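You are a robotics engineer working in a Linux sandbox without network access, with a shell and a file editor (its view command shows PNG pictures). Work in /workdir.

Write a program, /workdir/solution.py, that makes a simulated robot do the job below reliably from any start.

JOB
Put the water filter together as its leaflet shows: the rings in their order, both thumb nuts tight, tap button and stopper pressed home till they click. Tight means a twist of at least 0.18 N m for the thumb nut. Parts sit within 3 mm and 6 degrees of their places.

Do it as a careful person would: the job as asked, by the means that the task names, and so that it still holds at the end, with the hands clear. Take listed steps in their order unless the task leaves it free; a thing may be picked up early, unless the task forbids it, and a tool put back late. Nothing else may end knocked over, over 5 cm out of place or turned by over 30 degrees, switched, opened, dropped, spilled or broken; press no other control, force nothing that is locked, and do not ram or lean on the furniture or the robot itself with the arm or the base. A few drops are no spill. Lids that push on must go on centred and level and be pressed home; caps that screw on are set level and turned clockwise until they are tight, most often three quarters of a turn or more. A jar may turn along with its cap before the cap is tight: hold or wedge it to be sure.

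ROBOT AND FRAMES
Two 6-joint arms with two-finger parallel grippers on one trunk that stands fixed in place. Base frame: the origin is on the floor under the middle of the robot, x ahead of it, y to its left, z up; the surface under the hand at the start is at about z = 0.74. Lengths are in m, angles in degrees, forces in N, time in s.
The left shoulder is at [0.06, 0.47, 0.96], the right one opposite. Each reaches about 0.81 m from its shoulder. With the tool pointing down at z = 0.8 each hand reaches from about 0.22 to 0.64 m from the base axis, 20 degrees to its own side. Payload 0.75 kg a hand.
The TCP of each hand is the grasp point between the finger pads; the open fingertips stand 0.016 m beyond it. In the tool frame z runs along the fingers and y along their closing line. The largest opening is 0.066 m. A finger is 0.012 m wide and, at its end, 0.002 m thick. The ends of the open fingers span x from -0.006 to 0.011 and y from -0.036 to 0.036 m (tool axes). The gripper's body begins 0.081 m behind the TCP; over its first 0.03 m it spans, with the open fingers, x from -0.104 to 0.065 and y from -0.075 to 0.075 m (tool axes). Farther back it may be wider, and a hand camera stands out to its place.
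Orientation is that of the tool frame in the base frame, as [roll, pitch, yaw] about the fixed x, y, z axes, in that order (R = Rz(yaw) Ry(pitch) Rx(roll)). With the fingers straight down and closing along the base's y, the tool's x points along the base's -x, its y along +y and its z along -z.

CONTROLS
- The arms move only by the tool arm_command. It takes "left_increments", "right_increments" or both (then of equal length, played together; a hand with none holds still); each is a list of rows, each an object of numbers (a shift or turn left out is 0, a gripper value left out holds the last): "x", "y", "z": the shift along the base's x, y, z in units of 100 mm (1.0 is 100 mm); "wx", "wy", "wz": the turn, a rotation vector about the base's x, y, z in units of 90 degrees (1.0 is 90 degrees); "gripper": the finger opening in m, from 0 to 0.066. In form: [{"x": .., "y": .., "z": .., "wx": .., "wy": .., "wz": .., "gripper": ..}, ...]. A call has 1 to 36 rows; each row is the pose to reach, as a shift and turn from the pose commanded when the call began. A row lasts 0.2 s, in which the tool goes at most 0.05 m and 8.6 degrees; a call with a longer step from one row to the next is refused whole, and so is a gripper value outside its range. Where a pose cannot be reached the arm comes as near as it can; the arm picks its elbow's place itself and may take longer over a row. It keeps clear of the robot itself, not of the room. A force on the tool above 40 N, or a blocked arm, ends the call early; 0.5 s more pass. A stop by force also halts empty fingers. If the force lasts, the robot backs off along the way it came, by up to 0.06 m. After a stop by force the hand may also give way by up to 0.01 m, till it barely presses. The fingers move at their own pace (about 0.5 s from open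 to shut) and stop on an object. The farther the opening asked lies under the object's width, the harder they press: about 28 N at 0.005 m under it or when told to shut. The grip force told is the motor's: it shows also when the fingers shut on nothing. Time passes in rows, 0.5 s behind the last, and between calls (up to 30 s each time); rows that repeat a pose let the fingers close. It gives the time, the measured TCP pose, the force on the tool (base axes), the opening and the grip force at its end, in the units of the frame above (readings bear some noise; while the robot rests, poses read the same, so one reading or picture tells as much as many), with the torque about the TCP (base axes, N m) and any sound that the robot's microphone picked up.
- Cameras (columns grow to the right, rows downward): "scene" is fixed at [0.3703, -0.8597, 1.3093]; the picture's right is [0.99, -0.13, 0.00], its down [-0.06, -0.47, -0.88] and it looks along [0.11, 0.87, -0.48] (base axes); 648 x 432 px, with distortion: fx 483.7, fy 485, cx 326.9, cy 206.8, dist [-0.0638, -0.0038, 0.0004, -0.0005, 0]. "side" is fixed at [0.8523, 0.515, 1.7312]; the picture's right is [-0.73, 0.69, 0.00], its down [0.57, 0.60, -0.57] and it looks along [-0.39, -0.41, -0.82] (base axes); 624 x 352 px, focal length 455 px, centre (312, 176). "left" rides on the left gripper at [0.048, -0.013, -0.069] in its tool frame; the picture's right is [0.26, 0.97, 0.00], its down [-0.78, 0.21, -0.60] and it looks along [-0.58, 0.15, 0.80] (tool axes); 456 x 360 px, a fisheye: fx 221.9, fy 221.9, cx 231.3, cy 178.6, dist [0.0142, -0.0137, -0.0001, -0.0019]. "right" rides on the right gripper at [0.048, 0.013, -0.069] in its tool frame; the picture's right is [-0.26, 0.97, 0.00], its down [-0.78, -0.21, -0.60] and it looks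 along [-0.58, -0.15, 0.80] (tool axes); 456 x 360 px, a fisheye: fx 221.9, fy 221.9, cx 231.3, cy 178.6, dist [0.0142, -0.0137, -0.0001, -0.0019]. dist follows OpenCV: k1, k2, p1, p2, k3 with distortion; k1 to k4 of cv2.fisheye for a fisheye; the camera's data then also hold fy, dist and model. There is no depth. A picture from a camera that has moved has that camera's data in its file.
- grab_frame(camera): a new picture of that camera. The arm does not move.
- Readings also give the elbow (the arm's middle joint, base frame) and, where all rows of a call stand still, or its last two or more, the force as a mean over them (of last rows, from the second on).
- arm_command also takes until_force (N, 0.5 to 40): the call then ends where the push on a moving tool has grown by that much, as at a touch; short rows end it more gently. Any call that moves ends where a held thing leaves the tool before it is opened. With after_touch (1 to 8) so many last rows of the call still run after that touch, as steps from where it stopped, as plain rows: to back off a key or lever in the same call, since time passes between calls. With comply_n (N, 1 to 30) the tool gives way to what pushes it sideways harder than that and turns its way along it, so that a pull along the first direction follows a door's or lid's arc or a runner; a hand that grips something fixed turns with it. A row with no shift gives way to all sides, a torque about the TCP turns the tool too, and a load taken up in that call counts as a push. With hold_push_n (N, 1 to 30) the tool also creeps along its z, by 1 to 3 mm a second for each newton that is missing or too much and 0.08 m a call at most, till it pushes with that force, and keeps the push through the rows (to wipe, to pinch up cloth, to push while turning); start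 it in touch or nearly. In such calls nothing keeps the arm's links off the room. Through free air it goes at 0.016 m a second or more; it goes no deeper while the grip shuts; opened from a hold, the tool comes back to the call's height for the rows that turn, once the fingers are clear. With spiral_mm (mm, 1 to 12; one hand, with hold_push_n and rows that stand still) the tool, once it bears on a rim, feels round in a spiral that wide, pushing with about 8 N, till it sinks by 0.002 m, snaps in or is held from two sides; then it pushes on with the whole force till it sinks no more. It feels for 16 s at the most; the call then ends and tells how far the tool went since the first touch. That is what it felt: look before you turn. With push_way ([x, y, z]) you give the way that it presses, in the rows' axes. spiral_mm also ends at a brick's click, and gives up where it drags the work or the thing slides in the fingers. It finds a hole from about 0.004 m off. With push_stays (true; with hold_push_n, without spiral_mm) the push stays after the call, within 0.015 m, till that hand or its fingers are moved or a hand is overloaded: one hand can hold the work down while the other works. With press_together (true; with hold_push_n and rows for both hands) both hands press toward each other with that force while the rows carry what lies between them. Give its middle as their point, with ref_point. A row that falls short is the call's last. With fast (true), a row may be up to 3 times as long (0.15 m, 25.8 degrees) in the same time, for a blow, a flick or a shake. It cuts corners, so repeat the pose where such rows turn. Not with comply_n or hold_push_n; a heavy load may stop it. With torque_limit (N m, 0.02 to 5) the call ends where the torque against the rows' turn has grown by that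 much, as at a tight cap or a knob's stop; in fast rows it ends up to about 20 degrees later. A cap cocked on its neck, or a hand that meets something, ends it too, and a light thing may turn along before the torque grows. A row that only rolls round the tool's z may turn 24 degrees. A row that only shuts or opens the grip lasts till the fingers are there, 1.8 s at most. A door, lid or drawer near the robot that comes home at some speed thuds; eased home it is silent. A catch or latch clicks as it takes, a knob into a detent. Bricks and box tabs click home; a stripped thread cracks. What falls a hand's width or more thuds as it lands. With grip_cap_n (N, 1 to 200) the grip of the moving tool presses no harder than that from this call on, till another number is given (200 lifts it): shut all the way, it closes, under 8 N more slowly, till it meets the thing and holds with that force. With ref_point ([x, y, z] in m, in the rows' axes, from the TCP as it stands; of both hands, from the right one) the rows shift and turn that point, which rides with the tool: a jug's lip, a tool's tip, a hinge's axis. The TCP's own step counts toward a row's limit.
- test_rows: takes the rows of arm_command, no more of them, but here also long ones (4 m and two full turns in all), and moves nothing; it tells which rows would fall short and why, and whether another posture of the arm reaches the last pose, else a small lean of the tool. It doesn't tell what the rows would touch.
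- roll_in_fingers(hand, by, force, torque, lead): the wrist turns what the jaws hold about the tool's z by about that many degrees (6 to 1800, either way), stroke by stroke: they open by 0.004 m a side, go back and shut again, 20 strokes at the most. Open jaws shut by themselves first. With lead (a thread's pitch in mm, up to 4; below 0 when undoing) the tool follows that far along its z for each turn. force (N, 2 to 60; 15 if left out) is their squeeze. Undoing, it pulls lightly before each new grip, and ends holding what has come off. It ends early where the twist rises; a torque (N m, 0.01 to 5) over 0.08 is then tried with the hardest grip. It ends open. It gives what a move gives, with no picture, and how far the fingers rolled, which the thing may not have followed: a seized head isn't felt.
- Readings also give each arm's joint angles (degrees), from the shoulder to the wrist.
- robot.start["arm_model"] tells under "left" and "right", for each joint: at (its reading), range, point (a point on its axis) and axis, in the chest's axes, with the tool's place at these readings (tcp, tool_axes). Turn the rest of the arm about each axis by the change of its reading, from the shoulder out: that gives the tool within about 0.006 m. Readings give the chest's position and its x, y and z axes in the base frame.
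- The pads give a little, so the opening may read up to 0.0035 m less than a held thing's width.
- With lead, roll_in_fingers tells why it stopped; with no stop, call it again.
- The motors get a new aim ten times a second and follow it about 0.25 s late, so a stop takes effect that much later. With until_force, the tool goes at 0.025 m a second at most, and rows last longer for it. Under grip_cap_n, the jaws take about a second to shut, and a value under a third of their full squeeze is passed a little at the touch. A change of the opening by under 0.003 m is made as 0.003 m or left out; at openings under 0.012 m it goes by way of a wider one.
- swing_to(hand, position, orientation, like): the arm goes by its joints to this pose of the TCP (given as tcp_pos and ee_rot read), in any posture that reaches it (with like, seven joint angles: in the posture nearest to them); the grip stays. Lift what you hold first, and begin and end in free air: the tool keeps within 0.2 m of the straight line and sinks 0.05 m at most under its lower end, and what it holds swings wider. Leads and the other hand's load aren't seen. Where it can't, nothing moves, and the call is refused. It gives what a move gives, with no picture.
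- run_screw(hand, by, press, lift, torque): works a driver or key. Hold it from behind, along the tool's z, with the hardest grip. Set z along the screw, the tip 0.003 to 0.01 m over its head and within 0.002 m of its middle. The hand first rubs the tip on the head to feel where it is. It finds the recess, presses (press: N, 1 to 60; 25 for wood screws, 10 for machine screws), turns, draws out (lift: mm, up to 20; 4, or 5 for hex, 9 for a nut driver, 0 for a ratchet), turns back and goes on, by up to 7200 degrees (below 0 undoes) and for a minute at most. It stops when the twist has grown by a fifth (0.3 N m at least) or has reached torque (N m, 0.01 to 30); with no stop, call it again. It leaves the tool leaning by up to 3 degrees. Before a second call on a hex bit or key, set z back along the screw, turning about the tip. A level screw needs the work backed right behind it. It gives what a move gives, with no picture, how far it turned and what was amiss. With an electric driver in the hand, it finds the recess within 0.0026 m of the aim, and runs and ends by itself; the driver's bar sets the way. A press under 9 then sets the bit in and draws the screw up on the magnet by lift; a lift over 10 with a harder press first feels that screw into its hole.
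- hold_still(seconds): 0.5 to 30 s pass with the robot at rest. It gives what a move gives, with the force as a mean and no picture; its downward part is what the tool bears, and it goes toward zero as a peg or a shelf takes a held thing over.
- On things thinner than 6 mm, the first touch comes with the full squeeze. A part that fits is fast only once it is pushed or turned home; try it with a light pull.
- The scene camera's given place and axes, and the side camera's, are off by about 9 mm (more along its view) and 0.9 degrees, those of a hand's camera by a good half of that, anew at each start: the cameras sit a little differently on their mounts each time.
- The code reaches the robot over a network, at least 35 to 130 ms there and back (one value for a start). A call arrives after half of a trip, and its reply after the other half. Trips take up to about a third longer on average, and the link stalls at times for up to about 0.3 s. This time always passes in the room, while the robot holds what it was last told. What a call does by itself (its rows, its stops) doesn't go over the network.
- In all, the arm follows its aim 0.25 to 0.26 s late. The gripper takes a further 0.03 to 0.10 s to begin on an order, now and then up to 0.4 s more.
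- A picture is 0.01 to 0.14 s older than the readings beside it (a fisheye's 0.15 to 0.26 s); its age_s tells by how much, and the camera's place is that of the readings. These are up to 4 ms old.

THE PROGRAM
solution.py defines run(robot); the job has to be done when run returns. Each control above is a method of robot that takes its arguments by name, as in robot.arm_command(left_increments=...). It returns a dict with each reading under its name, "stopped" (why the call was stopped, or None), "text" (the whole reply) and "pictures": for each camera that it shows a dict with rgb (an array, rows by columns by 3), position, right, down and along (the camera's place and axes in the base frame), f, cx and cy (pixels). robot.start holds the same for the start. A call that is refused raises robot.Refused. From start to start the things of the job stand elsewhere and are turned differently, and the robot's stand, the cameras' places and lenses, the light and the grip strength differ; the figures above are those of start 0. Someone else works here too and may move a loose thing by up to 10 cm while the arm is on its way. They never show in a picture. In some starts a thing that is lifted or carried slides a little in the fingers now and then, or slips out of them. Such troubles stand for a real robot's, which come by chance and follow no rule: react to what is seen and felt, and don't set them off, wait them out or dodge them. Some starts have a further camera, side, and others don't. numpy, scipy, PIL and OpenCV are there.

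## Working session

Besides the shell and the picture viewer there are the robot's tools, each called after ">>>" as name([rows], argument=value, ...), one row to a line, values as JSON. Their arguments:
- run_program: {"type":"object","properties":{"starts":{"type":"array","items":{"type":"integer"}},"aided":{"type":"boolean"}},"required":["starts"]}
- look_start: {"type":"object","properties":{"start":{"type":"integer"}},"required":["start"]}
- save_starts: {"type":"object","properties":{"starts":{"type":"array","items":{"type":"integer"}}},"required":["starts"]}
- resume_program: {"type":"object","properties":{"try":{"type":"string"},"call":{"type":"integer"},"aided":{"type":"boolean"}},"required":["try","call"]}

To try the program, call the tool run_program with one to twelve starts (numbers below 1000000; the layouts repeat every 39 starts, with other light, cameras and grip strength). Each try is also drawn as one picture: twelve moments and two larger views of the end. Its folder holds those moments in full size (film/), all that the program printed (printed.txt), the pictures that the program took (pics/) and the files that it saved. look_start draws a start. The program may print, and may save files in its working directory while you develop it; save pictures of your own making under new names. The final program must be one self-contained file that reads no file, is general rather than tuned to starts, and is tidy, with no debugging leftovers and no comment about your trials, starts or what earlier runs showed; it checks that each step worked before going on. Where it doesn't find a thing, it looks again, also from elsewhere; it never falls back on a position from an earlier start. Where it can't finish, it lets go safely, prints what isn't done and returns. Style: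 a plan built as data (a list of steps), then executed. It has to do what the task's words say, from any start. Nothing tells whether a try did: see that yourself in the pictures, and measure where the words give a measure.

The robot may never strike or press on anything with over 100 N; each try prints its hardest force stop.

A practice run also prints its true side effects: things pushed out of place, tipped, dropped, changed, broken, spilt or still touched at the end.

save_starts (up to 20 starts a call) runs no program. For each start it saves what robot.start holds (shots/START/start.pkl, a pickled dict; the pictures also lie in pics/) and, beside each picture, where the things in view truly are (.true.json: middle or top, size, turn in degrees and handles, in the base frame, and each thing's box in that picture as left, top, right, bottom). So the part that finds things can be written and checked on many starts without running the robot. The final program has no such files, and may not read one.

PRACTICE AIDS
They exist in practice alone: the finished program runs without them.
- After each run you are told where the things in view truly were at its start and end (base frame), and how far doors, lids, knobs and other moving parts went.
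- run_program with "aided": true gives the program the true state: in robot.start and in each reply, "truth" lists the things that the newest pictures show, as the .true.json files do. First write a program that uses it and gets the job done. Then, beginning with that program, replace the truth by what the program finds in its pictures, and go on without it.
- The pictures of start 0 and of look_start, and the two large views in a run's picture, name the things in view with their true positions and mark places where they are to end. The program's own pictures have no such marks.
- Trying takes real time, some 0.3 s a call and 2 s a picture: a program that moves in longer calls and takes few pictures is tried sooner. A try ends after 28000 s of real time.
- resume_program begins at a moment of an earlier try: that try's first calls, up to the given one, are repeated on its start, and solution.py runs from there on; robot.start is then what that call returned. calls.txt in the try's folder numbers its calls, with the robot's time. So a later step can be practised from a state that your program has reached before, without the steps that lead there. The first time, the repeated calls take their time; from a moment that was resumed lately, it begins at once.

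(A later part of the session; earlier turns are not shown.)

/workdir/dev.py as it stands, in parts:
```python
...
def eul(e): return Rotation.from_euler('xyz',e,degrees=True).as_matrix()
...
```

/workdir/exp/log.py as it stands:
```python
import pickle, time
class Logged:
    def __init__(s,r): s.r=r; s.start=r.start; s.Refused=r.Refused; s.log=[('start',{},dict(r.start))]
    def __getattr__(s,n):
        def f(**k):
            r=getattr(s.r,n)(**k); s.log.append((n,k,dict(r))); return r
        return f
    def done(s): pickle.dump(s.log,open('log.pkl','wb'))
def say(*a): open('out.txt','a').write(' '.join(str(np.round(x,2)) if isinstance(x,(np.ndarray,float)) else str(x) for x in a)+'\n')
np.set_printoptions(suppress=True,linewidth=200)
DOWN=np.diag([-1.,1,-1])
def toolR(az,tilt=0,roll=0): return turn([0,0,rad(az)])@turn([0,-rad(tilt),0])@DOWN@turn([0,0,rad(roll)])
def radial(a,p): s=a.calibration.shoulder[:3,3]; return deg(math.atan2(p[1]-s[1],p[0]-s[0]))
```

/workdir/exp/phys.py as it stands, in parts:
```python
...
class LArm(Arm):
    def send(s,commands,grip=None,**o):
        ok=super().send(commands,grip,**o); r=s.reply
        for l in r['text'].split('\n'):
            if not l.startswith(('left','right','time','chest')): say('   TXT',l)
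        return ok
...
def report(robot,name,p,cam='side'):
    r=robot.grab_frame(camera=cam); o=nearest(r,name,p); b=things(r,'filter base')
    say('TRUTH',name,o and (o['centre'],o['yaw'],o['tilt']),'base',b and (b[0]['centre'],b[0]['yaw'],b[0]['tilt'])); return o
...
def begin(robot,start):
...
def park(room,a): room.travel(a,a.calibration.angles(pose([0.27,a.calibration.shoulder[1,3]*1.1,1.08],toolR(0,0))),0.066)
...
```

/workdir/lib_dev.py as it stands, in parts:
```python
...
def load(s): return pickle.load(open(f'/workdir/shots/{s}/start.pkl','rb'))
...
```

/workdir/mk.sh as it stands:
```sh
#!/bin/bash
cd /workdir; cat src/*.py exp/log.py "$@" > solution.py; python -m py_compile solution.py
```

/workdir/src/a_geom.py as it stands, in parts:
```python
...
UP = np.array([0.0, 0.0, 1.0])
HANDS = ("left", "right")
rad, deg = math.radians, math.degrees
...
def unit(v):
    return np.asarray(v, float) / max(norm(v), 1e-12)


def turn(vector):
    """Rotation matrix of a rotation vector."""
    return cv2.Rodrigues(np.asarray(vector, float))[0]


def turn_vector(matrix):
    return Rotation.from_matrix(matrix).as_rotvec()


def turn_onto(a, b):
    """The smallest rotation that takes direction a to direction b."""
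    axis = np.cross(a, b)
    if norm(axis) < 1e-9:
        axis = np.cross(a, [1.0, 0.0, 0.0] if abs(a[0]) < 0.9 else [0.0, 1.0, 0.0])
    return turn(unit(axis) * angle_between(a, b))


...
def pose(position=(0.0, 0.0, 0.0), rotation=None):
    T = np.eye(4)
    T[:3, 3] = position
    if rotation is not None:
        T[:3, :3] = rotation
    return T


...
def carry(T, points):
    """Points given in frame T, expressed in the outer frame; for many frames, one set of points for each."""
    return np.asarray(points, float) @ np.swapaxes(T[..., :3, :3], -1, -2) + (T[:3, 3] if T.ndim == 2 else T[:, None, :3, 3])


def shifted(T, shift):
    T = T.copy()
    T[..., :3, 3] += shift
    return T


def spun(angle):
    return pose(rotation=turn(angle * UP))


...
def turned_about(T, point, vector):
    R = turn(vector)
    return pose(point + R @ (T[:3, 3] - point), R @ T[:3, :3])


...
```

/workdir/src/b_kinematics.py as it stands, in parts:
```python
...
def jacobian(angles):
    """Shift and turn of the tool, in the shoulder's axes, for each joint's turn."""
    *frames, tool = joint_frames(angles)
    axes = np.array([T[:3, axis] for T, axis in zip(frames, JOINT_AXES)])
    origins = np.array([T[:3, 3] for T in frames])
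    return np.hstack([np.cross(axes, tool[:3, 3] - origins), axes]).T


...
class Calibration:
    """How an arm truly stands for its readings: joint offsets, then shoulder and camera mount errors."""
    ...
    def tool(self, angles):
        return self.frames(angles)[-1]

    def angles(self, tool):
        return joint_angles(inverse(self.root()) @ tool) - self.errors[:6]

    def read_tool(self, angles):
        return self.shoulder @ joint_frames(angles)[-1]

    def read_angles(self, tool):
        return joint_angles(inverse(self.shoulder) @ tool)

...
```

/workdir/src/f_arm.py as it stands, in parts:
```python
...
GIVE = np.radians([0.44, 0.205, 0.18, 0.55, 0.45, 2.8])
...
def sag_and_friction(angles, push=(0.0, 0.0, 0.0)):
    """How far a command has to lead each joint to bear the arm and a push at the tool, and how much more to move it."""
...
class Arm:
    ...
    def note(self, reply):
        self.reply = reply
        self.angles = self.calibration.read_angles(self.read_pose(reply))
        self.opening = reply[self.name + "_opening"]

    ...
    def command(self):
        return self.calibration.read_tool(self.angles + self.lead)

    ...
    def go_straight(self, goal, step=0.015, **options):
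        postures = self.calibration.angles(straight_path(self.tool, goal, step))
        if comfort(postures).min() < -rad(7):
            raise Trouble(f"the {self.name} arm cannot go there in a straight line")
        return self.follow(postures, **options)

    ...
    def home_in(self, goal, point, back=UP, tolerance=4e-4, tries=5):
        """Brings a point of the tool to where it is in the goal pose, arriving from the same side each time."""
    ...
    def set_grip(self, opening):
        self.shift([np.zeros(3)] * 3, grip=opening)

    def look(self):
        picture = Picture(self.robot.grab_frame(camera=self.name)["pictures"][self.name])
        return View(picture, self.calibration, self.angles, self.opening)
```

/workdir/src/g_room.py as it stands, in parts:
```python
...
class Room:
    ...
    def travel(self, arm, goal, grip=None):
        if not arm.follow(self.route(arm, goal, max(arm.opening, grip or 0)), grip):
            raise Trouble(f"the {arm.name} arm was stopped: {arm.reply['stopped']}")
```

```bash
cd /workdir; cat runs/021_start0/out.txt | cut -c1-260
```

```text
down 1.5 miss [0.  0.1 0.1] [-0.  -0.   0.1] [0.73, 0.29, 8.46] 65.0
['chest axes', 'chest position', 'pictures', 'stopped', 'text', 'time', 'truth'] 26.4
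TRUTH tap button None base ([0.417, 0.096, 0.861], -93.0, 0)
   TXT heard: snap
down 3.0 miss [0.39 0.07 1.2 ] [-0.1   0.01  0.09] [0.19, 1.36, 10.04] 66.3
['chest axes', 'chest position', 'heard', 'pictures', 'stopped', 'text', 'time', 'truth'] 26.4
TRUTH tap button None base ([0.417, 0.096, 0.861], -93.0, 0)
down 4.5 miss [0.3  0.19 1.2 ] [-0.  -0.   0.1] [0.35, -0.01, 12.5] 67.7
['chest axes', 'chest position', 'pictures', 'stopped', 'text', 'time', 'truth'] 26.4
TRUTH tap button None base ([0.417, 0.096, 0.861], -93.0, 0)
down 6.0 miss [0.28 0.19 1.2 ] [0.01 0.1  0.1 ] [0.16, 0.8, 14.33] 69.0
['chest axes', 'chest position', 'pictures', 'stopped', 'text', 'time', 'truth'] 26.4
TRUTH tap button None base ([0.417, 0.096, 0.861], -93.0, 0)
down 7.5 miss [0.18 0.4  1.3 ] [0.01 0.1  0.  ] [-0.87, 1.99, 16.94] 70.4
['chest axes', 'chest position', 'pictures', 'stopped', 'text', 'time', 'truth'] 26.4
TRUTH tap button None base ([0.417, 0.096, 0.861], -93.0, 0)
down 9.0 miss [0.06 0.52 1.31] [0.12 0.19 0.12] [-1.54, 2.65, 18.13] 71.8
['chest axes', 'chest position', 'pictures', 'stopped', 'text', 'time', 'truth'] 26.4
TRUTH tap button None base ([0.417, 0.096, 0.861], -93.0, 0)
down 10.5 miss [0.04 0.62 1.31] [0.12 0.29 0.02] [-1.21, 2.54, 20.98] 73.1
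['chest axes', 'chest position', 'pictures', 'stopped', 'text', 'time', 'truth'] 26.4
TRUTH tap button None base ([0.417, 0.096, 0.861], -93.0, 0)
down 12.0 miss [-0.15  0.74  1.41] [0.22 0.28 0.03] [-1.74, 3.54, 21.97] 74.5
['chest axes', 'chest position', 'pictures', 'stopped', 'text', 'time', 'truth'] 26.4
TRUTH tap button None base ([0.418, 0.096, 0.861], -93.0, 0)
down 13.5 miss [-0.28  0.95  1.42] [0.23 0.38 0.03] [-2.89, 5.19, 24.97] 75.9
['chest axes', 'chest position', 'pictures', 'stopped', 'text', 'time', 'truth'] 26.4
TRUTH tap button None base ([0.418, 0.096, 0.861], -92.0, 0)
down 15.0 miss [-0.39  1.07  1.72] [0.34 0.47 0.14] [-2.67, 4.13, 26.02] 77.2
['chest axes', 'chest position', 'pictures', 'stopped', 'text', 'time', 'truth'] 26.4
TRUTH tap button None base ([0.418, 0.096, 0.862], -92.0, 0)
down 16.5 miss [-0.48  1.28  1.83] [0.44 0.46 0.16] [-3.58, 5.73, 27.11] 78.6
['chest axes', 'chest position', 'pictures', 'stopped', 'text', 'time', 'truth'] 26.4
TRUTH tap button None base ([0.418, 0.096, 0.861], -92.0, 0)
down 18.0 miss [-0.7   1.39  1.83] [0.44 0.56 0.16] [-6.28, 10.27, 27.69] 80.0
['chest axes', 'chest position', 'pictures', 'stopped', 'text', 'time', 'truth'] 26.4
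TRUTH tap button None base ([0.418, 0.096, 0.862], -92.0, 0)
down 19.5 miss [-0.82  1.61  2.23] [0.55 0.66 0.17] [-5.94, 9.06, 29.81] 81.3
['chest axes', 'chest position', 'pictures', 'stopped', 'text', 'time', 'truth'] 26.4
TRUTH tap button None base ([0.418, 0.096, 0.861], -92.0, 0)
down 21.0 miss [-1.14  1.81  2.84] [0.56 0.75 0.27] [-6.38, 10.44, 30.2] 82.7
['chest axes', 'chest position', 'pictures', 'stopped', 'text', 'time', 'truth'] 26.2
TRUTH tap button None base ([0.418, 0.096, 0.862], -92.0, 0)
```

```bash
cd /workdir; cat > /tmp/a.py <<'E'
import pickle
log=pickle.load(open('runs/021_start0/log.pkl','rb'))
for n,k,r in log[-3:]:
    print(n,k); print(r['text'][:900])
E
python /tmp/a.py; tail -3 runs/021_start0/calls.txt
```

```text
arm_command {'left_increments': [{'x': 0.0, 'y': 0.0, 'z': -0.015, 'wx': 0.0, 'wy': 0.0, 'wz': 0.0}, {'x': 0.0, 'y': 0.0, 'z': -0.015, 'wx': 0.0, 'wy': 0.0, 'wz': 0.0}, {'x': 0.0, 'y': 0.0, 'z': -0.015, 'wx': 0.0, 'wy': 0.0, 'wz': 0.0}]}
time: 82.7
left_tcp_pos: [0.3213, 0.0966, 0.8345]
left_ee_rot: [-178.8, 6.7, 175.7]
left_force: [-6.9, 11.1, 29.6]
left_mean force: [-6.38, 10.44, 30.2]
left_moment: [0.59, 0.3, -0.02]
left_opening: 0.0262
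left_grasp_force: 27.5
left_joint angles: [57.0, 27.0, 0.0, 96.9, -5.8, 51.2, 56.1]
left_elbow: [0.163, 0.311, 1.2]
right_tcp_pos: [0.2717, -0.5111, 1.0776]
right_ee_rot: [175.5, -0.2, -177.1]
right_force: [1.1, 0.0, 0.4]
right_mean force: [0.39, -0.3, 0.13]
right_moment: [0.0, 0.02, 0.01]
right_opening: 0.066
right_grasp_force: 0.1
right_joint angles: [-14.9, -26.1, 0.0, 112.1, 4.2, 95.6, -17.5]
right_elbow: [-0.0159, -0.4499, 1.2561]
left joints allow a turn about the tool's z of: [230.0, -120.0]
chest position: [-0.0004, -0.0, 0.9601]
chest axes: [[1.0, 0.0, 0.0005], [0.0, 1.0, -0.0002], [-0.0005, 0.0002, 1.0]]
grab_frame {'camera': 'left'}
taken
arm_command {'left_increments': [{'x': 0.0, 'y': 0.0, 'z': 0.0, 'wx': 0.0, 'wy': 0.0, 'wz': 0.0, 'gripper': 0.04}, {'x': 0.0, 'y': 0.0, 'z': 0.0, 'wx': 0.0, 'wy': 0.0, 'wz': 0.0, 'gripper': 0.04}, {'x': 0.0, 'y': 0.0, 'z': 0.0, 'wx': 0.0, 'wy': 0.0, 'wz': 0.0, 'gripper': 0.04}]}
time: 85.1
left_tcp_pos: [0.3214, 0.0968, 0.8347]
left_ee_rot: [-178.8, 6.7, 175.7]
left_force: [0.6, -0.9, 0.6]
left_mean force: [1.17, -1.38, 0.52]
left_moment: [0.08, 0.1, -0.03]
left_opening: 0.0404
left_grasp_force: 0.0
left_joint angles: [57.0, 27.0, 0.0, 97.0, -5.9, 51.2, 56.1]
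left_elbow: [0.163, 0.311, 1.2]
right_tcp_pos: [0.2717, -0.5111, 1.0776]
right_ee_rot: [175.5, -0.2, -177.1]
right_force: [0.5, -0.5, -0.5]
right_mean force: [0.75, 0.13, 0.16]
right_moment: [0.01, -0.01, 0.01]
right_opening: 0.066
right_grasp_force: 0.1
right_joint angles: [-14.9, -26.1, 0.0, 112.1, 4.2, 95.6, -17.5]
right_elbow: [-0.0159, -0.4499, 1.2561]
left joints allow a turn about the tool's z of: [230.0, -120.0]
chest position: [-0.0, -0.0001, 0.9601]
chest axes: [[1.0, 0.0, 0.0], [0.0, 1.0, 0.0], [0.0, 0.0, 1.0]]
70 82.7 s arm_command
71 82.8 s grab_frame
72 85.1 s arm_command
```

```bash
cd /workdir; ls runs; cat > /tmp/a.py <<'E'
exec(open('dev.py').read())
import sys
for run in sys.argv[1:]:
    log=pickle.load(open(run+'/log.pkl','rb'))
    st=log[0][2]; prev={}
    for n,k,r in log:
        if 'left_tcp_pos' not in r: continue
        for h in HANDS:
            cal=Calibration([0.06,0.47 if h=='left' else -0.47,0.96],np.eye(4))
            T=pose(r[h+'_tcp_pos'],eul(r[h+'_ee_rot'])); q=cal.read_angles(T)
            W=np.r_[r.get(h+'_mean force') or r[h+'_force'],r[h+'_moment']]
            lead=sag_and_friction(q)[0]-GIVE*(W@jacobian(q))
            C=cal.read_tool(q+lead)
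            if h in prev and h+'_increments' in k:
                row=k[h+'_increments'][-1]; d=np.array([row.get(a,0) for a in ('x','y','z')])*100; w=np.array([row.get(a,0) for a in ('wx','wy','wz')])*math.pi/2
                e=(C[:3,3]-prev[h][:3,3])*1e3-d; er=np.degrees(turn_vector(C[:3,:3]@(turn(w)@prev[h][:3,:3]).T))
                print(h[0],len(k[h+'_increments']),d.round(1),'err',e.round(1),er.round(2),'lead',((C[:3,3]-T[:3,3])*1e3).round(1),r['stopped'] or '',k[h+'_increments'][-1].get('gripper',''))
            prev[h]=C
E
python /tmp/a.py runs/020_start0 runs/021_start0
```

```text
003_start0
004_start0
005_start0
005_start24
005_start27
006_start0
007_start0
008_start0
009_start0
010_start0
011_start20
012_start0
013_start0
014_start0
015_start0
016_start0
017_start0
018_start0
018_start20
018_start27
018_start45
019_start0
020_start0
021_start0
r 21 [ -63.1 -400.6   66.8] err [ 0.4  0.6 -4. ] [-0.12  1.04  0.24] lead [-2.4  0.1  1.9]  0.066
l 15 [  42.7  114.4 -283.2] err [ 1.  -2.4  1.1] [-0.27  0.1  -0.07] lead [1.6 0.2 2.4]  0.066
l 12 [  0.4 -13.1  -3.8] err [ 4.9 -0.3  2.3] [-0.53 -1.15  0.46] lead [ 8.9 -6.7  8.3]  0.066
l 24 [ 7.5 18.4 -6.7] err [-2.8  1.6 -2.1] [ 1.1  -1.36  0.25] lead [3.  0.4 3.3]  0.066
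l 23 [  2.  -14.   19.8] err [ 1.6 -3.2  2.4] [-1.08 -1.35  0.3 ] lead [ 8.3 -7.7  8.9]  0.042
l 8 [ -1.7   1.9 -39.7] err [-3.7  4.1 -2.5] [0.72 0.98 0.57] lead [ 0.6 -1.7  3. ]  
l 6 [  1.3  -1.2 -12.2] err [ 2.8 -2.3  2. ] [-0.41 -0.5  -0.26] lead [ 7.1 -6.3  6.6]  
l 3 [0. 0. 0.] err [-0.5  0.6 -0.2] [ 0.01  0.08 -0.22] lead [ 5.6 -5.   6.3]  0.0
l 6 [ 4.8 -3.5 58.1] err [-3.7  4.  -4.7] [0.71 0.88 0.25] lead [ 6.7 -4.4  9.8]  
l 21 [ -26.8 -208.9   68. ] err [ 3.2 -5.8 11.6] [-1.62 -1.35 -0.65] lead [ 4.3 -8.6 14.9]  
l 9 [ -2.8   5.5 -48.6] err [-0.5  3.5 -6.4] [1.   0.95 0.72] lead [ 0.1 -2.6  6.8]  
l 8 [-2.1 -1.   2.2] err [ 1.  -3.   3.1] [-0.57 -0.34 -0.07] lead [ 2.6 -7.2 11.3]  
l 8 [ 1.5 -1.7  1.4] err [ 0.5  2.5 -1.8] [0.69 0.38 0.05] lead [ 0.3 -3.5  7.9]  
l 8 [-2.8  1.3 -1.6] err [-1.2 -0.4 -0.7] [ 0.01  0.12 -0.05] lead [-0.4 -3.3  7.2]  
l 8 [0.6 0.6 0. ] err [ 1.  -0.1 -0.2] [-0.01 -0.11  0.09] lead [ 0.3 -3.6  7.6]  
l 8 [-0.3 -0.2  0.6] err [-1.2  1.9 -1.1] [0.32 0.22 0.04] lead [-0.2 -2.5  7.6]  
l 3 [ 0.  0. -2.] err [ 0.8 -0.7  1. ] [-0.26 -0.25 -0.2 ] lead [ 0.5 -2.6  7.1]  
l 3 [ 0.  0. -2.] err [ 0.4 -1.2  0.9] [-0.16 -0.04  0.11] lead [ 0.9 -3.7  8.1]  
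l 3 [ 0.  0. -2.] err [-0.5  1.  -0.8] [ 0.21  0.19 -0.  ] lead [ 0.4 -2.4  6.7]  
l 3 [ 0.  0. -2.] err [ 0.1 -0.7  0. ] [-0.07 -0.01  0.11] lead [ 0.4 -2.7  7.1]  
l 3 [ 0.  0. -2.] err [ 0.5  0.5 -0.9] [-0.   -0.13  0.01] lead [ 1.  -2.4  7. ]  
l 3 [ 0.  0. -2.] err [ 0.1 -0.5  0.7] [ 0.01  0.   -0.06] lead [ 1.3 -2.9  7.6]  
l 3 [ 0.  0. -2.] err [-1.2  0.4 -0.2] [-0.02  0.09 -0.17] lead [ 0.3 -3.1  7.3]  
l 3 [ 0.  0. -2.] err [ 0.4  0.9 -0.1] [ 0.11 -0.04  0.12] lead [ 0.7 -2.2  6.6]  
l 3 [ 0.  0. -2.] err [-0.  -0.8  0.2] [-0.18 -0.04  0.14] lead [ 0.4 -2.5  5. ]  
l 3 [ 0.   0.  -1.5] err [0.4 0.7 0.4] [0.11 0.07 0.09] lead [-0.2 -1.9  3.5]  
l 3 [ 0.   0.  -1.5] err [-0.4 -0.4 -0.3] [ 0.11 -0.07 -0.21] lead [-0.3 -2.4  2.8]  
l 3 [ 0.   0.  -1.5] err [-0.2  2.  -1.2] [0.31 0.28 0.11] lead [-0.5 -0.2  0. ]  
l 3 [ 0.   0.  -1.5] err [-0.6  0.   0.2] [0.06 0.01 0.1 ] lead [-1.2 -0.2 -1.3]  
l 3 [ 0.   0.  -1.5] err [ 0.2 -0.3 -0.1] [ 0.05  0.   -0.07] lead [-1.  -0.3 -2.8]  
l 3 [ 0.   0.  -1.5] err [ 0.4 -0.   0.9] [-0.12 -0.09 -0.01] lead [-0.7 -0.2 -3.4]  
l 3 [ 0.   0.  -1.5] err [-1.2  0.9 -1.2] [0.3  0.16 0.15] lead [-1.9  0.8 -6.1]  
l 3 [ 0.   0.  -1.5] err [ 0.2 -0.5  1. ] [-0.15 -0.01  0.02] lead [-1.9  0.5 -6.5]  
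l 3 [ 0.   0.  -1.5] err [ 0.1 -0.6 -0.1] [-0.02 -0.07 -0.06] lead [-1.9  0.1 -8.1]  
l 3 [ 0.   0.  -1.5] err [-0.2  1.6 -0.4] [ 0.23  0.08 -0.14] lead [-2.2  1.8 -9.7]  
l 3 [ 0.   0.  -1.5] err [ 0.4 -1.2  1.4] [-0.28 -0.09  0.02] lead [-1.9  0.8 -9.7]  
l 3 [ 0.   0.  -1.5] err [ 1.6 -3.6  3.5] [-0.71 -0.51 -0.11] lead [-0.5 -2.7 -7.6]  
l 3 [ 0.   0.  -1.5] err [-0.4  2.  -1.5] [0.33 0.17 0.11] lead [ -1.   -0.5 -10.2]  
l 3 [ 0.   0.  -1.5] err [ 0.2 -1.5  1.4] [-0.23 -0.18 -0.12] lead [-1.1 -1.9 -9.7]  
l 3 [0. 0. 0.] err [ 3.3 -1.5 20.1] [-1.06 -0.98 -0.  ] lead [ 2.1 -3.5 10.2]  0.04
```

```bash
cd /workdir; tail -25 runs/015_start0/out.txt | cut -c1-200; cat exp/e9.py | head -30; ls runs/015_start0/pics | tail -5
```

```text
  creep [ 0.11 -0.38  1.39] 1003.55 [15.3, -12.6, 4.6]
  creep [-0.32 -0.25 -0.47] 1000.04 [14.8, -11.3, 3.9]
  creep [-0.43 -0.15  0.27] 993.93 [15.5, -11.7, 3.7]
  servo 0 [-0.43 -0.15  0.27] [ 0.12 -0.01  0.21] [15.5, -11.7, 3.7]
  servo 1 [1.12 0.69 1.16] [-0.1   0.2   0.11] [15.8, -13.1, 3.3]
  servo 2 [ 1.21  0.18 -0.74] [-0.24  0.2   0.1 ] [-0.2, -0.3, -6.0]
  servo 3 [-0.49 -0.3  -2.65] [-0.18  0.7   0.1 ] [6.4, -5.0, -2.6]
  servo 4 [-0.37 -0.45 -2.06] [-0.39  0.62 -0.  ] [-8.4, 7.3, -1.9]
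  servo 5 [ 0.6   1.09 -0.64] [-0.17  0.28  0.  ] [-9.7, 8.9, -4.0]
TRUTH thumb nut [0.437, 0.133, 0.984] -129.0 0
   base [0.417, 0.096, 0.861] -93.0 0
CALLS 85
  creep [ 0.21 -0.91  2.4 ] 990.56 [2.8, -1.3, 4.4]
  creep [ 0.17 -0.52  2.13] 988.96 [0.0, 1.4, 2.1]
  creep [-1.14 -0.31  3.05] 986.16 [13.3, -10.1, 3.9]
  creep [-0.89 -0.4   1.68] 985.65 [15.0, -12.0, 3.3]
  creep [-0.54 -0.3  -0.2 ] 985.65 [13.5, -11.1, 3.3]
  creep [-0.41 -0.39 -1.05] 984.63 [15.3, -12.0, 4.9]
  creep [-0.71 -0.85 -0.44] 982.14 [-3.9, 5.9, -0.5]
  creep [-0.72 -0.75 -2.21] 982.04 [-8.0, 9.3, 1.6]
  creep [-0.86 -0.59 -3.98] 981.93 [7.9, -3.9, 14.2]
  creep [-0.87 -0.44 -5.74] 981.82 [6.5, -2.9, 16.6]
  creep [-0.9  -0.12 -7.49] 981.69 [5.9, -1.6, 21.1]
TRUTH thumb nut [0.438, 0.134, 0.971] -129.0 0
   base [0.417, 0.096, 0.861] -92.0 0
def run(robot):
    robot,arms,st,B=begin(robot,0)
    try:
        a=arms['left']; rod=carry(B,[0,-0.039,0.2192])
        name='ceramic candle'; c=np.array([0.234,0.073,BOARD+0.031]); R=toolR(radial(a,c),12); pt=np.array([0.0025,0,0.016])+turn([0,rad(12),0]).T@[0,0,0.012]*np.array([-1,1,1])
        pt=np.array([0.0025,0,0.012])+R.T@(-0.016*UP); say('pt',pt*1e3)
        pick(a,c,R,pt); o=report(robot,name,c[:2],'left'); say('in hand',carry(inverse(a.tool),o['centre'])*1e3)
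        R2=toolR(radial(a,rod),12); H=pose(rod+(0.031+0.003)*UP-R2@pt,R2)
        a.line(shifted(H,0.03*UP)); a.creep(H,pt); a.servo(H,pt); report(robot,name,rod[:2],'left')
        P=shifted(H,[0,0,BOARD+0.1415+0.031+0.002-rod[2]-0.034])
        a.creep(P,pt,step=0.005); report(robot,name,rod[:2],'left'); a.fingers(0.066); a.line(shifted(P,0.07*UP)); report(robot,name,rod[:2],'left')
        name='thumb nut'; c=np.array([0.403,0.515,BOARD+0.008]); R=toolR(radial(a,c),0); pt=np.array([0,0,0.012])
        pick(a,c,R,pt); o=report(robot,name,c[:2],'left'); say('in hand',carry(inverse(a.tool),o['centre'])*1e3)
        R2=toolR(radial(a,rod),0); H=pose(rod+(0.008+0.003)*UP-R2@pt,R2)
        a.line(shifted(H,0.03*UP)); a.creep(H,pt); a.servo(H,pt); report(robot,name,rod[:2],'left'); robot.grab_frame(camera='scene')
        say('CALLS',len(robot.log))
        a.creep(shifted(H,-0.02*UP),pt,step=0.002); report(robot,name,rod[:2],'left'); robot.grab_frame(camera='scene')
    finally: robot.done()
257_scene.png
269_left.json
269_left.png
270_scene.json
270_scene.png
```

```bash
cd /workdir; cat > exp/e15.py <<'E'
def roll(a,by,grip=None,step=23,pre=0,post=1,**o):
    n=math.ceil(abs(by)/step); C=a.command()
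    return a.send([C]*pre+[C@spun(rad(by)*(i+1)/n) for i in range(n)]+[C@spun(rad(by))]*post,grip,**o)
def run(robot):
    robot,arms,room,B=begin(robot,0)
    try:
        a=arms['left']; rod=carry(B,[0,-0.039,0.2192]); rod=np.array([0.438,0.134,0.971]); pt=np.array([0,0,0.012])
        def st(tag): say(tag,(carry(a.tool,pt)-rod)*1e3,'j6',deg(a.angles[5]),'F',a.reply.get('left_mean force') or a.reply['left_force'],'M',a.reply['left_moment'],'op',a.opening*1e3,a.reply['time'])
        st('begin'); a.set_grip(0.04); a.lead=sag_and_friction(a.angles)[0]; st('opened')
        roll(a,-150-deg(a.angles[5])); st('back')
        G=pose(rod-a.tool[:3,:3]@pt,a.tool[:3,:3]); G=turned_about(G,rod,turn_vector(turn_onto(G[:3,2],-UP)))
        a.go_straight(shifted(G,0.02*UP)); a.home_in(shifted(G,0.015*UP),pt); a.go_straight(G,0.004); st('home'); a.look()
        for i in range(9):
            a.set_grip(0); st('closed')
            ok=roll(a,150-deg(a.angles[5]),torque_limit=0.1); st('turned'); report(robot,'thumb nut',rod[:2],'left')
            if not ok: break
            a.set_grip(0.04); st('opened'); roll(a,-150-deg(a.angles[5]))
    finally: robot.done()
E
./mk.sh exp/phys.py exp/e15.py
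```

```text
(no output)
```

>>> resume_program(try="runs/015_start0", call=228, aided=true)

```text
start 0: the program ran to its end; ended at 337 s after 51 calls; force stops 0; side effects: wf nut0 is still touched; picture: runs/022_start0/film.png
truly, at the start (base frame, m): filter base middle [0.417, 0.096, 0.861], turned -93.0 degrees; rubber seat middle [0.262, 0.379, 0.756], turned 15.0 degrees; mineral ring middle [0.235, 0.287, 0.759], turned 17.0 degrees; upper tank middle [0.547, 0.428, 0.804], turned -121.0 degrees; carbon ring middle [0.443, 0.241, 0.761], turned -71.0 degrees; ceramic candle middle [0.234, 0.073, 0.783], turned 157.0 degrees; rubber seat middle [0.271, -0.223, 0.756], turned -120.0 degrees; mineral ring middle [0.453, -0.323, 0.761], turned -106.0 degrees; carbon ring middle [0.224, -0.136, 0.761], turned 73.0 degrees; sand ring middle [0.356, 0.396, 0.761], turned 104.0 degrees; sand ring middle [0.366, -0.04, 0.761], turned -144.0 degrees; ceramic candle middle [0.301, -0.109, 0.783], turned -176.0 degrees; tank lid middle [0.443, -0.186, 0.769], turned -93.0 degrees; thumb nut middle [0.403, 0.515, 0.76], turned -81.0 degrees; thumb nut middle [0.284, -0.334, 0.76], turned -125.0 degrees; filler stopper middle [0.435, -0.058, 0.764], turned -111.0 degrees
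truly, at the end (base frame, m): filter base middle [0.42, 0.102, 0.861], turned -95.0 degrees; rubber seat middle [0.443, 0.139, 0.889], turned -2.0 degrees; mineral ring middle [0.235, 0.287, 0.759], turned 16.0 degrees; upper tank middle [0.547, 0.428, 0.804], turned -121.0 degrees; ceramic candle middle [0.442, 0.139, 0.925], turned -166.0 degrees; rubber seat middle [0.271, -0.223, 0.756], turned -120.0 degrees; mineral ring middle [0.453, -0.323, 0.761], turned -106.0 degrees; carbon ring middle [0.224, -0.136, 0.761], turned 73.0 degrees; sand ring middle [0.366, -0.04, 0.761], turned -144.0 degrees; ceramic candle middle [0.301, -0.109, 0.783], turned -176.0 degrees; tank lid middle [0.443, -0.186, 0.769], turned -93.0 degrees; thumb nut middle [0.443, 0.139, 0.964], turned -138.0 degrees; thumb nut middle [0.284, -0.334, 0.76], turned -125.0 degrees; filler stopper middle [0.435, -0.058, 0.764], turned -111.0 degrees; tap button middle [0.343, 0.308, 0.761], turned -48.0 degrees; water filter board middle [0.397, 0.097, 0.746], turned -93.0 degrees
```

```bash
cd /workdir; cat runs/022_start0/out.txt | cut -c1-260
```

```text
begin [ 0.84  0.25 -1.17] j6 2.26 F [-2.04, 3.77, 4.55] M [0.26, -0.26, 0.11] op 28.5 229.5
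opened [-2.27 -2.44 -3.79] j6 2.26 F [0.59, 0.27, 3.82] M [0.06, 0.04, -0.04] op 40.5 231.0
back [ -1.79  -5.13 -10.65] j6 -149.39 F [11.1, -8.6, 3.5] M [-0.05, -0.01, -0.11] op 40.6 233.3
home [0.24 0.02 4.53] j6 -149.24 F [1.24, -0.45, 3.57] M [0.1, 0.08, -0.07] op 40.5 250.4
closed [1.03 0.61 4.43] j6 -149.23 F [1.72, -0.85, 4.94] M [0.17, 0.2, -0.05] op 27.4 252.0
turned [1.17 0.35 3.42] j6 149.32 F [7.7, -6.8, 8.4] M [-0.09, 0.29, 0.08] op 27.1 256.8
TRUTH thumb nut ([0.438, 0.134, 0.97], -70.0, 0) base ([0.417, 0.096, 0.861], -93.0, 0)
opened [-0.17  1.56  1.44] j6 149.34 F [4.49, -3.29, 4.57] M [0.16, 0.07, 0.07] op 40.0 258.3
closed [-0.16  2.82 -0.14] j6 -149.42 F [-9.8, 10.02, -0.81] M [-0.03, -0.13, -0.03] op 28.5 263.4
turned [-0.78  3.26 -1.34] j6 149.35 F [8.7, -6.3, 7.6] M [0.1, 0.09, 0.11] op 28.5 269.0
TRUTH thumb nut ([0.439, 0.137, 0.969], -8.0, 0) base ([0.418, 0.098, 0.861], -92.0, 0)
opened [-0.57  2.42 -1.55] j6 149.35 F [0.71, -0.12, 1.87] M [0.03, -0.04, 0.06] op 39.4 270.4
closed [ 0.58  2.84 -1.84] j6 -149.24 F [-0.03, 1.27, 0.76] M [-0.07, -0.06, -0.08] op 26.8 275.5
turned [ 1.24  3.38 -2.83] j6 149.15 F [3.4, -2.0, 1.6] M [-0.24, 0.0, 0.11] op 26.6 280.3
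TRUTH thumb nut ([0.438, 0.137, 0.968], 57.0, 0) base ([0.418, 0.099, 0.862], -92.0, 0)
opened [-0.42  2.78 -2.74] j6 149.48 F [-2.09, 2.65, -1.5] M [-0.05, -0.15, 0.08] op 39.4 281.9
closed [ 1.05  1.91 -1.45] j6 -149.59 F [5.86, -3.41, 2.89] M [0.13, 0.2, -0.02] op 27.6 287.1
turned [ 2.67  4.91 -2.11] j6 149.19 F [2.7, -1.2, 2.2] M [0.09, 0.11, 0.15] op 27.4 291.9
TRUTH thumb nut ([0.438, 0.138, 0.967], 117.0, 0) base ([0.417, 0.1, 0.861], -91.0, 0)
opened [ 0.45  2.68 -2.43] j6 149.33 F [-1.39, 1.95, -0.56] M [-0.04, -0.14, 0.08] op 40.4 293.3
closed [ 0.11  2.26 -5.04] j6 -149.43 F [8.04, -5.74, 1.81] M [0.07, 0.26, -0.14] op 27.8 298.4
turned [ 0.99  4.15 -5.62] j6 149.19 F [1.4, 0.0, 0.0] M [0.02, 0.07, 0.14] op 27.4 303.6
TRUTH thumb nut ([0.436, 0.139, 0.966], -179.0, 0) base ([0.416, 0.1, 0.861], -90.0, 0)
opened [ 0.47  2.89 -5.44] j6 149.56 F [5.53, -3.99, 0.65] M [0.14, 0.1, 0.1] op 40.4 305.5
closed [-1.05  2.75 -4.33] j6 -149.72 F [-6.84, 7.17, -0.64] M [-0.16, -0.14, -0.14] op 26.6 310.6
turned [ 1.01  4.34 -4.72] j6 149.59 F [2.2, 0.1, 0.2] M [-0.17, -0.1, 0.14] op 26.6 315.8
TRUTH thumb nut ([0.436, 0.138, 0.966], -119.0, 0) base ([0.416, 0.1, 0.862], -91.0, 0)
opened [-0.    2.28 -4.84] j6 149.85 F [4.38, -2.74, 0.5] M [-0.04, 0.02, 0.01] op 40.5 317.4
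closed [ 0.13  2.17 -2.44] j6 -149.5 F [3.84, -2.56, 1.43] M [0.11, 0.17, -0.06] op 27.1 322.4
turned [ 2.05  3.13 -2.54] j6 149.45 F [2.9, -1.4, 0.2] M [-0.35, 0.1, 0.13] op 27.1 327.6
TRUTH thumb nut ([0.435, 0.137, 0.965], -57.0, 1) base ([0.415, 0.099, 0.862], -90.0, 1)
opened [ 0.83  2.22 -2.75] j6 149.54 F [1.52, -0.33, 0.35] M [0.01, -0.06, 0.0] op 40.0 329.0
closed [-1.24  1.22 -3.56] j6 -149.48 F [8.44, -6.67, 3.5] M [0.11, 0.04, -0.06] op 26.7 334.1
   TXT stopped in row 5 (left hand): the torque grew by the amount asked; the commanded pose is now the measured one
turned [ 0.06  3.6  -4.03] j6 -63.01 F [-0.9, 1.8, -0.6] M [-0.11, -0.06, -0.25] op 26.6 336.7
TRUTH thumb nut ([0.443, 0.139, 0.964], -139.0, 0) base ([0.42, 0.102, 0.861], -95.0, 0)
```

```bash
cd /workdir; cat > exp/e16.py <<'E'
def run(robot):
    robot,arms,room,B=begin(robot,0)
    try:
        a=arms['left']; park(room,arms['right']); p=np.array([0.45,0.25,1.0]); G=pose(p,toolR(radial(a,p),0))
        room.travel(a,a.calibration.angles(G)); G=a.tool.copy(); q0=a.angles.copy()
        away=0.016*UP+0.009*unit(np.cross(UP,p-a.calibration.shoulder[:3,3]))
        def raw(steps,**o):
            a.note(robot.arm_command(left_increments=[dict(zip('xyz',(10*np.array(s)).tolist())) for s in steps],**o))
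            say((a.tool[:3,3]-G[:3,3])*1e3,np.degrees(a.angles-q0),np.array(a.reply.get('left_mean force') or a.reply['left_force']),a.reply['time'])
        say('cycles')
        for i in range(10): raw([k*away for k in (1,1,.7,.45,.2,0,0,0)])
        say('zero')
        for i in range(4): raw([0*away]*3)
        say('long rest')
        for i in range(6): raw([k*away for k in (1,1,.7,.45,.2)+(0,)*14])
        say('slow')
        for i in range(6): raw([k*away for k in (1,1,*np.linspace(1,0,25),0,0)])
        say('no rest')
        for i in range(6): raw([k*away for k in (1,1,0)])
        say('until')
        for i in range(6): raw([k*away for k in (1,1,.7,.45,.2,0,0,0)],until_force=39)
    finally: robot.done()
E
./mk.sh exp/phys.py exp/e16.py
```

```text
(no output)
```

>>> run_program(starts=[0], aided=true)

```text
start 0: the program ran to its end; ended at 124 s after 41 calls; force stops 0; side effects: none; picture: runs/023_start0/film.png
truly, at the start (base frame, m): filter base middle [0.417, 0.096, 0.861], turned -93.0 degrees; rubber seat middle [0.262, 0.379, 0.756], turned 15.0 degrees; mineral ring middle [0.235, 0.287, 0.759], turned 17.0 degrees; upper tank middle [0.547, 0.428, 0.804], turned -121.0 degrees; carbon ring middle [0.443, 0.241, 0.761], turned -71.0 degrees; ceramic candle middle [0.234, 0.073, 0.783], turned 157.0 degrees; rubber seat middle [0.271, -0.223, 0.756], turned -120.0 degrees; mineral ring middle [0.453, -0.323, 0.761], turned -106.0 degrees; carbon ring middle [0.224, -0.136, 0.761], turned 73.0 degrees; sand ring middle [0.356, 0.396, 0.761], turned 104.0 degrees; sand ring middle [0.366, -0.04, 0.761], turned -144.0 degrees; ceramic candle middle [0.301, -0.109, 0.783], turned -176.0 degrees; tank lid middle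 [0.443, -0.186, 0.769], turned -93.0 degrees; thumb nut middle [0.403, 0.515, 0.76], turned -81.0 degrees; thumb nut middle [0.284, -0.334, 0.76], turned -125.0 degrees; filler stopper middle [0.435, -0.058, 0.764], turned -111.0 degrees
truly, at the end (base frame, m): filter base middle [0.417, 0.096, 0.861], turned -93.0 degrees; rubber seat middle [0.262, 0.379, 0.756], turned 15.0 degrees; mineral ring middle [0.235, 0.287, 0.759], turned 17.0 degrees; upper tank middle [0.547, 0.428, 0.804], turned -121.0 degrees; carbon ring middle [0.443, 0.241, 0.761], turned -71.0 degrees; ceramic candle middle [0.234, 0.073, 0.783], turned 157.0 degrees; rubber seat middle [0.271, -0.223, 0.756], turned -120.0 degrees; mineral ring middle [0.453, -0.323, 0.761], turned -106.0 degrees; carbon ring middle [0.224, -0.136, 0.761], turned 73.0 degrees; sand ring middle [0.356, 0.396, 0.761], turned 104.0 degrees; sand ring middle [0.366, -0.04, 0.761], turned -144.0 degrees; ceramic candle middle [0.301, -0.109, 0.783], turned -176.0 degrees; tank lid middle [0.443, -0.186, 0.769], turned -93.0 degrees; thumb nut middle [0.403, 0.515, 0.76], turned -81.0 degrees; thumb nut middle [0.284, -0.334, 0.76], turned -125.0 degrees; filler stopper middle [0.435, -0.058, 0.764], turned -111.0 degrees
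```

```bash
cd /workdir; cat runs/023_start0/out.txt | cut -c1-260
```

```text
cycles
[3.89 2.08 2.29] [ 0.49 -0.05 -0.36 -0.03 -0.28  0.39] [ 4.78 -1.76  3.33] 9.6
[4.18 3.28 2.  ] [ 0.64 -0.04 -0.32 -0.03 -0.23  0.44] [ 4.71 -1.55  3.32] 11.8
[3.59 1.58 2.49] [ 0.41  0.01 -0.49 -0.03 -0.12  0.22] [ 4.37 -1.56  3.6 ] 14.1
[3.58 2.38 0.5 ] [ 0.5  -0.03 -0.04 -0.03 -0.52  0.31] [ 5.29 -2.05  3.72] 16.4
[3.59 0.68 2.59] [ 0.31  0.03 -0.54 -0.03 -0.19  0.22] [ 4.19 -1.19  3.55] 18.6
[5.08 2.87 3.79] [ 0.65 -0.01 -0.7  -0.04 -0.08  0.46] [ 3.7  -0.72  3.75] 20.8
[3.98 2.68 1.4 ] [ 0.56 -0.01 -0.25 -0.03 -0.33  0.37] [ 4.14 -1.34  3.44] 23.1
[4.59 1.87 3.69] [ 0.51 -0.   -0.7  -0.04 -0.09  0.42] [ 3.56 -0.93  3.9 ] 25.3
[4.09 2.18 1.8 ] [ 0.51  0.05 -0.42 -0.03 -0.23  0.42] [ 5.38 -1.58  3.6 ] 27.5
[4.29 1.37 2.99] [ 0.43  0.08 -0.68 -0.03 -0.09  0.24] [ 4.35 -1.11  3.76] 29.7
zero
[4.09 1.37 2.79] [ 0.42  0.04 -0.6  -0.03 -0.14  0.23] [ 3.85 -0.96  3.59] 31.0
[3.99 1.28 2.59] [ 0.41  0.04 -0.55 -0.03 -0.18  0.31] [ 3.41 -0.96  3.21] 32.2
[3.79 1.38 2.59] [ 0.4   0.07 -0.59 -0.03 -0.07  0.31] [ 3.54 -0.74  3.1 ] 33.5
[3.69 1.28 2.39] [ 0.39  0.06 -0.55 -0.03 -0.11  0.29] [ 3.13 -0.79  2.61] 34.7
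long rest
[3.49 1.78 1.5 ] [ 0.43  0.06 -0.38 -0.02 -0.18  0.33] [ 5.13 -1.62  3.48] 39.1
[4.28 2.78 1.7 ] [ 0.59  0.1  -0.48 -0.02 -0.12  0.49] [ 5.29 -1.76  3.41] 43.5
[4.19 2.08 2.09] [ 0.5   0.08 -0.51 -0.03 -0.16  0.31] [ 4.37 -1.15  3.41] 48.0
[3.99 1.58 1.39] [ 0.44  0.1  -0.42 -0.03 -0.28  0.34] [ 4.63 -1.46  3.53] 52.4
[4.38 3.18 1.2 ] [ 0.64  0.09 -0.36 -0.03 -0.22  0.54] [ 5.35 -1.96  3.44] 56.8
[3.69 0.98 2.49] [ 0.35  0.09 -0.61 -0.03 -0.08  0.25] [ 4.72 -1.61  3.57] 61.2
slow
[4.48 3.08 1.4 ] [ 0.63  0.11 -0.44 -0.02 -0.17  0.44] [ 6.28 -2.23  3.27] 67.7
[3.78 2.18 0.5 ] [ 0.49  0.1  -0.24 -0.02 -0.35  0.4 ] [ 6.15 -2.15  3.76] 74.1
[3.99 2.38 1.9 ] [ 0.52  0.09 -0.49 -0.02 -0.09  0.33] [ 5.85 -1.63  3.54] 80.5
[3.88 2.48 1.5 ] [ 0.53  0.06 -0.38 -0.02 -0.18  0.33] [ 5.57 -2.33  3.31] 86.9
[4.69 1.87 2.79] [ 0.52  0.1  -0.69 -0.03 -0.11  0.42] [ 4.88 -1.03  3.65] 93.4
[4.38 2.08 2.09] [ 0.52  0.04 -0.46 -0.03 -0.28  0.43] [ 3.27 -0.48  3.44] 99.8
no rest
[3.78 2.39 0.2 ] [ 0.51  0.08 -0.16 -0.02 -0.42  0.42] [ 5.9 -2.7  4. ] 101.0
[ 2.69  2.19 -0.7 ] [ 0.42  0.06  0.04 -0.01 -0.4   0.22] [ 8.2 -3.5  2.7] 102.2
[3.99 1.98 1.9 ] [ 0.48  0.12 -0.55 -0.02 -0.07  0.28] [ 5.6 -2.1  3.9] 103.5
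[4.09 2.17 4.1 ] [ 0.51  0.09 -0.91 -0.02  0.33  0.41] [ 5.5 -1.   3.2] 104.7
[2.99 2.38 1.91] [ 0.46  0.12 -0.54 -0.01  0.23  0.26] [ 7.1 -2.6  3.2] 105.9
[ 2.48  3.59 -0.99] [ 0.56  0.04  0.14 -0.01 -0.27  0.36] [ 8.9 -4.6  2.6] 107.1
until
[4.08 2.58 1.8 ] [ 0.55  0.09 -0.47 -0.02 -0.11  0.46] [ 6.06 -2.17  3.67] 109.9
[4.59 1.87 4.19] [ 0.51 -0.01 -0.78 -0.04 -0.    0.41] [ 3.9  -0.88  3.48] 112.7
[3.49 1.28 1.59] [ 0.37  0.04 -0.36 -0.03 -0.27  0.28] [ 5.37 -1.68  3.69] 115.5
[4.89 1.97 3.59] [ 0.54  0.04 -0.75 -0.04 -0.09  0.34] [ 3.66 -0.96  3.81] 118.2
[4.49 2.17 3.09] [ 0.54  0.03 -0.64 -0.03 -0.09  0.44] [ 4.75 -1.47  3.89] 121.0
[4.09 2.08 2.39] [ 0.5   0.05 -0.54 -0.03 -0.11  0.4 ] [ 5.12 -1.53  3.56] 123.8
```

```bash
cd /workdir; grep -n "grab_frame" runs/015_start0/calls.txt | awk '{print $1,$2}' | tr '\n' ';' | cut -c1-900; echo; grep -n -E "TRUTH|CALLS|in hand|pt" runs/015_start0/out.txt | cut -c1-120; grep -c . runs/013_start0/calls.txt;  grep -n -E "TRUTH|CALLS|in hand" runs/013_start0/out.txt | cut -c1-120 | head -12;  grep -n "grab_frame" runs/013_start0/calls.txt | awk '{print $1,$2}' | tr '\n' ';' | cut -c1-900
```

```text
13:13 14.5;16:16 18.5;24:24 27.2;25:25 27.3;41:41 40.3;45:45 45.0;61:61 62.8;64:64 66.5;72:72 75.0;73:73 75.2;87:87 86.3;91:91 90.7;108:108 107.8;111:111 111.5;119:119 118.6;120:120 118.7;132:132 128.2;136:136 132.8;154:154 154.6;167:167 166.7;185:185 181.3;189:189 185.3;206:206 207.6;219:219 221.3;220:220 221.4;232:232 230.8;233:233 230.9;

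1:pt [ 5.83  0.   27.65]
9:TRUTH ceramic candle [0.234, 0.07, 1.034] 157.0 1
11:in hand [ 5.89 -0.46 29.49]
23:TRUTH ceramic candle [0.439, 0.133, 1.005] -178.0 1
42:TRUTH ceramic candle [0.439, 0.133, 0.926] -178.0 1
45:TRUTH ceramic candle [0.438, 0.133, 0.925] -178.0 1
51:TRUTH thumb nut [0.402, 0.513, 1.05] -81.0 0
53:in hand [ 0.15 -0.49 10.84]
65:TRUTH thumb nut [0.437, 0.133, 0.984] -129.0 0
67:CALLS 85
79:TRUTH thumb nut [0.438, 0.134, 0.971] -129.0 0
136
13:TRUTH rubber seat [0.261, 0.381, 1.008] 16.0 1
15:in hand [ 2.37 -0.39 13.21]
22:TRUTH rubber seat [0.438, 0.133, 0.978] -2.0 1
39:TRUTH rubber seat [0.439, 0.133, 0.894] -2.0 1
42:TRUTH rubber seat [0.439, 0.134, 0.889] -1.0 0
58:TRUTH sand ring [0.357, 0.396, 1.011] 104.0 0
60:in hand [ 1.99  0.15 10.27]
67:TRUTH sand ring [0.438, 0.133, 0.983] 77.0 1
82:TRUTH sand ring [0.438, 0.133, 0.906] 77.0 1
85:TRUTH sand ring [0.438, 0.133, 0.903] 77.0 0
102:TRUTH carbon ring [0.443, 0.24, 1.007] -71.0 0
104:in hand [ 2.35 -0.91 10.88]
13:13 14.5;16:16 18.5;24:24 27.2;25:25 27.3;41:41 40.3;45:45 45.0;61:61 62.8;64:64 66.5;72:72 75.0;73:73 75.2;87:87 86.3;91:91 90.7;108:108 107.8;111:111 111.5;119:119 118.6;120:120 118.7;132:132 128.2;136:136 132.8;
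```

```bash
cd /workdir; cat > exp/e17.py <<'E'
def run(robot):
    robot,arms,room,B=begin(robot,0)
    try:
        a=arms['left']; a.lead=np.zeros(6); H=a.tool.copy(); pt=np.array([0,0,0.016])
        name='thumb nut' if a.opening<0.03 else 'sand ring' if a.opening<0.045 else 'ceramic candle'
        if name=='ceramic candle': pt=np.array([0.012,0,0.058])
        def d(): return (carry(a.tool,pt)-carry(H,pt))*1e3
        def F(): return np.array(a.reply.get('left_mean force') or a.reply['left_force'])
        a.go_straight(shifted(H,0.02*UP))
        for off in ((0,0),(1,0),(-1,0),(0,1),(0,-1),(2,0),(-2,0),(0,2),(0,-2),(3,0),(-3,0),(0,3),(0,-3)):
            G=shifted(H,np.r_[off,3]*1e-3); a.home_in(G,pt,tolerance=5e-4,tries=6); d0=d()
            C=a.command(); t0=a.reply['time']; a.send([C]*6,hold_push_n=3,push_way=[0,0,-1])
            say(off,'hover',d0,'after',d(),F(),a.reply['time']-t0); a.lead=sag_and_friction(a.angles)[0]
            o=report(robot,name,H[:2,3],'left')
            a.go_straight(shifted(a.tool,(0.015-d()[2]*1e-3)*UP),0.008); say('   up',d())
    finally: robot.done()
E
./mk.sh exp/phys.py exp/e17.py
```

```text
(no output)
```

>>> resume_program(try="runs/015_start0", call=220, aided=true)

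```text
start 0: the program ran to its end; ended at 468 s after 131 calls; force stops 0; side effects: wf nut0 is still touched; picture: runs/024_start0/film.png
truly, at the start (base frame, m): filter base middle [0.417, 0.096, 0.861], turned -93.0 degrees; rubber seat middle [0.262, 0.379, 0.756], turned 15.0 degrees; mineral ring middle [0.235, 0.287, 0.759], turned 17.0 degrees; upper tank middle [0.547, 0.428, 0.804], turned -121.0 degrees; carbon ring middle [0.443, 0.241, 0.761], turned -71.0 degrees; ceramic candle middle [0.234, 0.073, 0.783], turned 157.0 degrees; rubber seat middle [0.271, -0.223, 0.756], turned -120.0 degrees; mineral ring middle [0.453, -0.323, 0.761], turned -106.0 degrees; carbon ring middle [0.224, -0.136, 0.761], turned 73.0 degrees; sand ring middle [0.356, 0.396, 0.761], turned 104.0 degrees; sand ring middle [0.366, -0.04, 0.761], turned -144.0 degrees; ceramic candle middle [0.301, -0.109, 0.783], turned -176.0 degrees; tank lid middle [0.443, -0.186, 0.769], turned -93.0 degrees; thumb nut middle [0.403, 0.515, 0.76], turned -81.0 degrees; thumb nut middle [0.284, -0.334, 0.76], turned -125.0 degrees; filler stopper middle [0.435, -0.058, 0.764], turned -111.0 degrees
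truly, at the end (base frame, m): filter base middle [0.414, 0.104, 0.861], turned -93.0 degrees; rubber seat middle [0.436, 0.142, 0.889], turned -1.0 degrees; mineral ring middle [0.235, 0.287, 0.759], turned 17.0 degrees; upper tank middle [0.547, 0.428, 0.804], turned -121.0 degrees; carbon ring middle [0.436, 0.142, 0.921], turned -82.0 degrees; ceramic candle middle [0.213, 0.072, 0.779], turned 150.0 degrees; rubber seat middle [0.271, -0.223, 0.756], turned -120.0 degrees; mineral ring middle [0.453, -0.323, 0.761], turned -106.0 degrees; carbon ring middle [0.225, -0.136, 0.761], turned 73.0 degrees; sand ring middle [0.435, 0.142, 0.903], turned 77.0 degrees; sand ring middle [0.366, -0.04, 0.761], turned -144.0 degrees; ceramic candle middle [0.301, -0.109, 0.783], turned -176.0 degrees; tank lid middle [0.443, -0.186, 0.769], turned -93.0 degrees; thumb nut middle [0.44, 0.129, 0.997], turned -107.0 degrees; thumb nut middle [0.284, -0.334, 0.76], turned -125.0 degrees; filler stopper middle [0.436, -0.058, 0.764], turned -111.0 degrees
```

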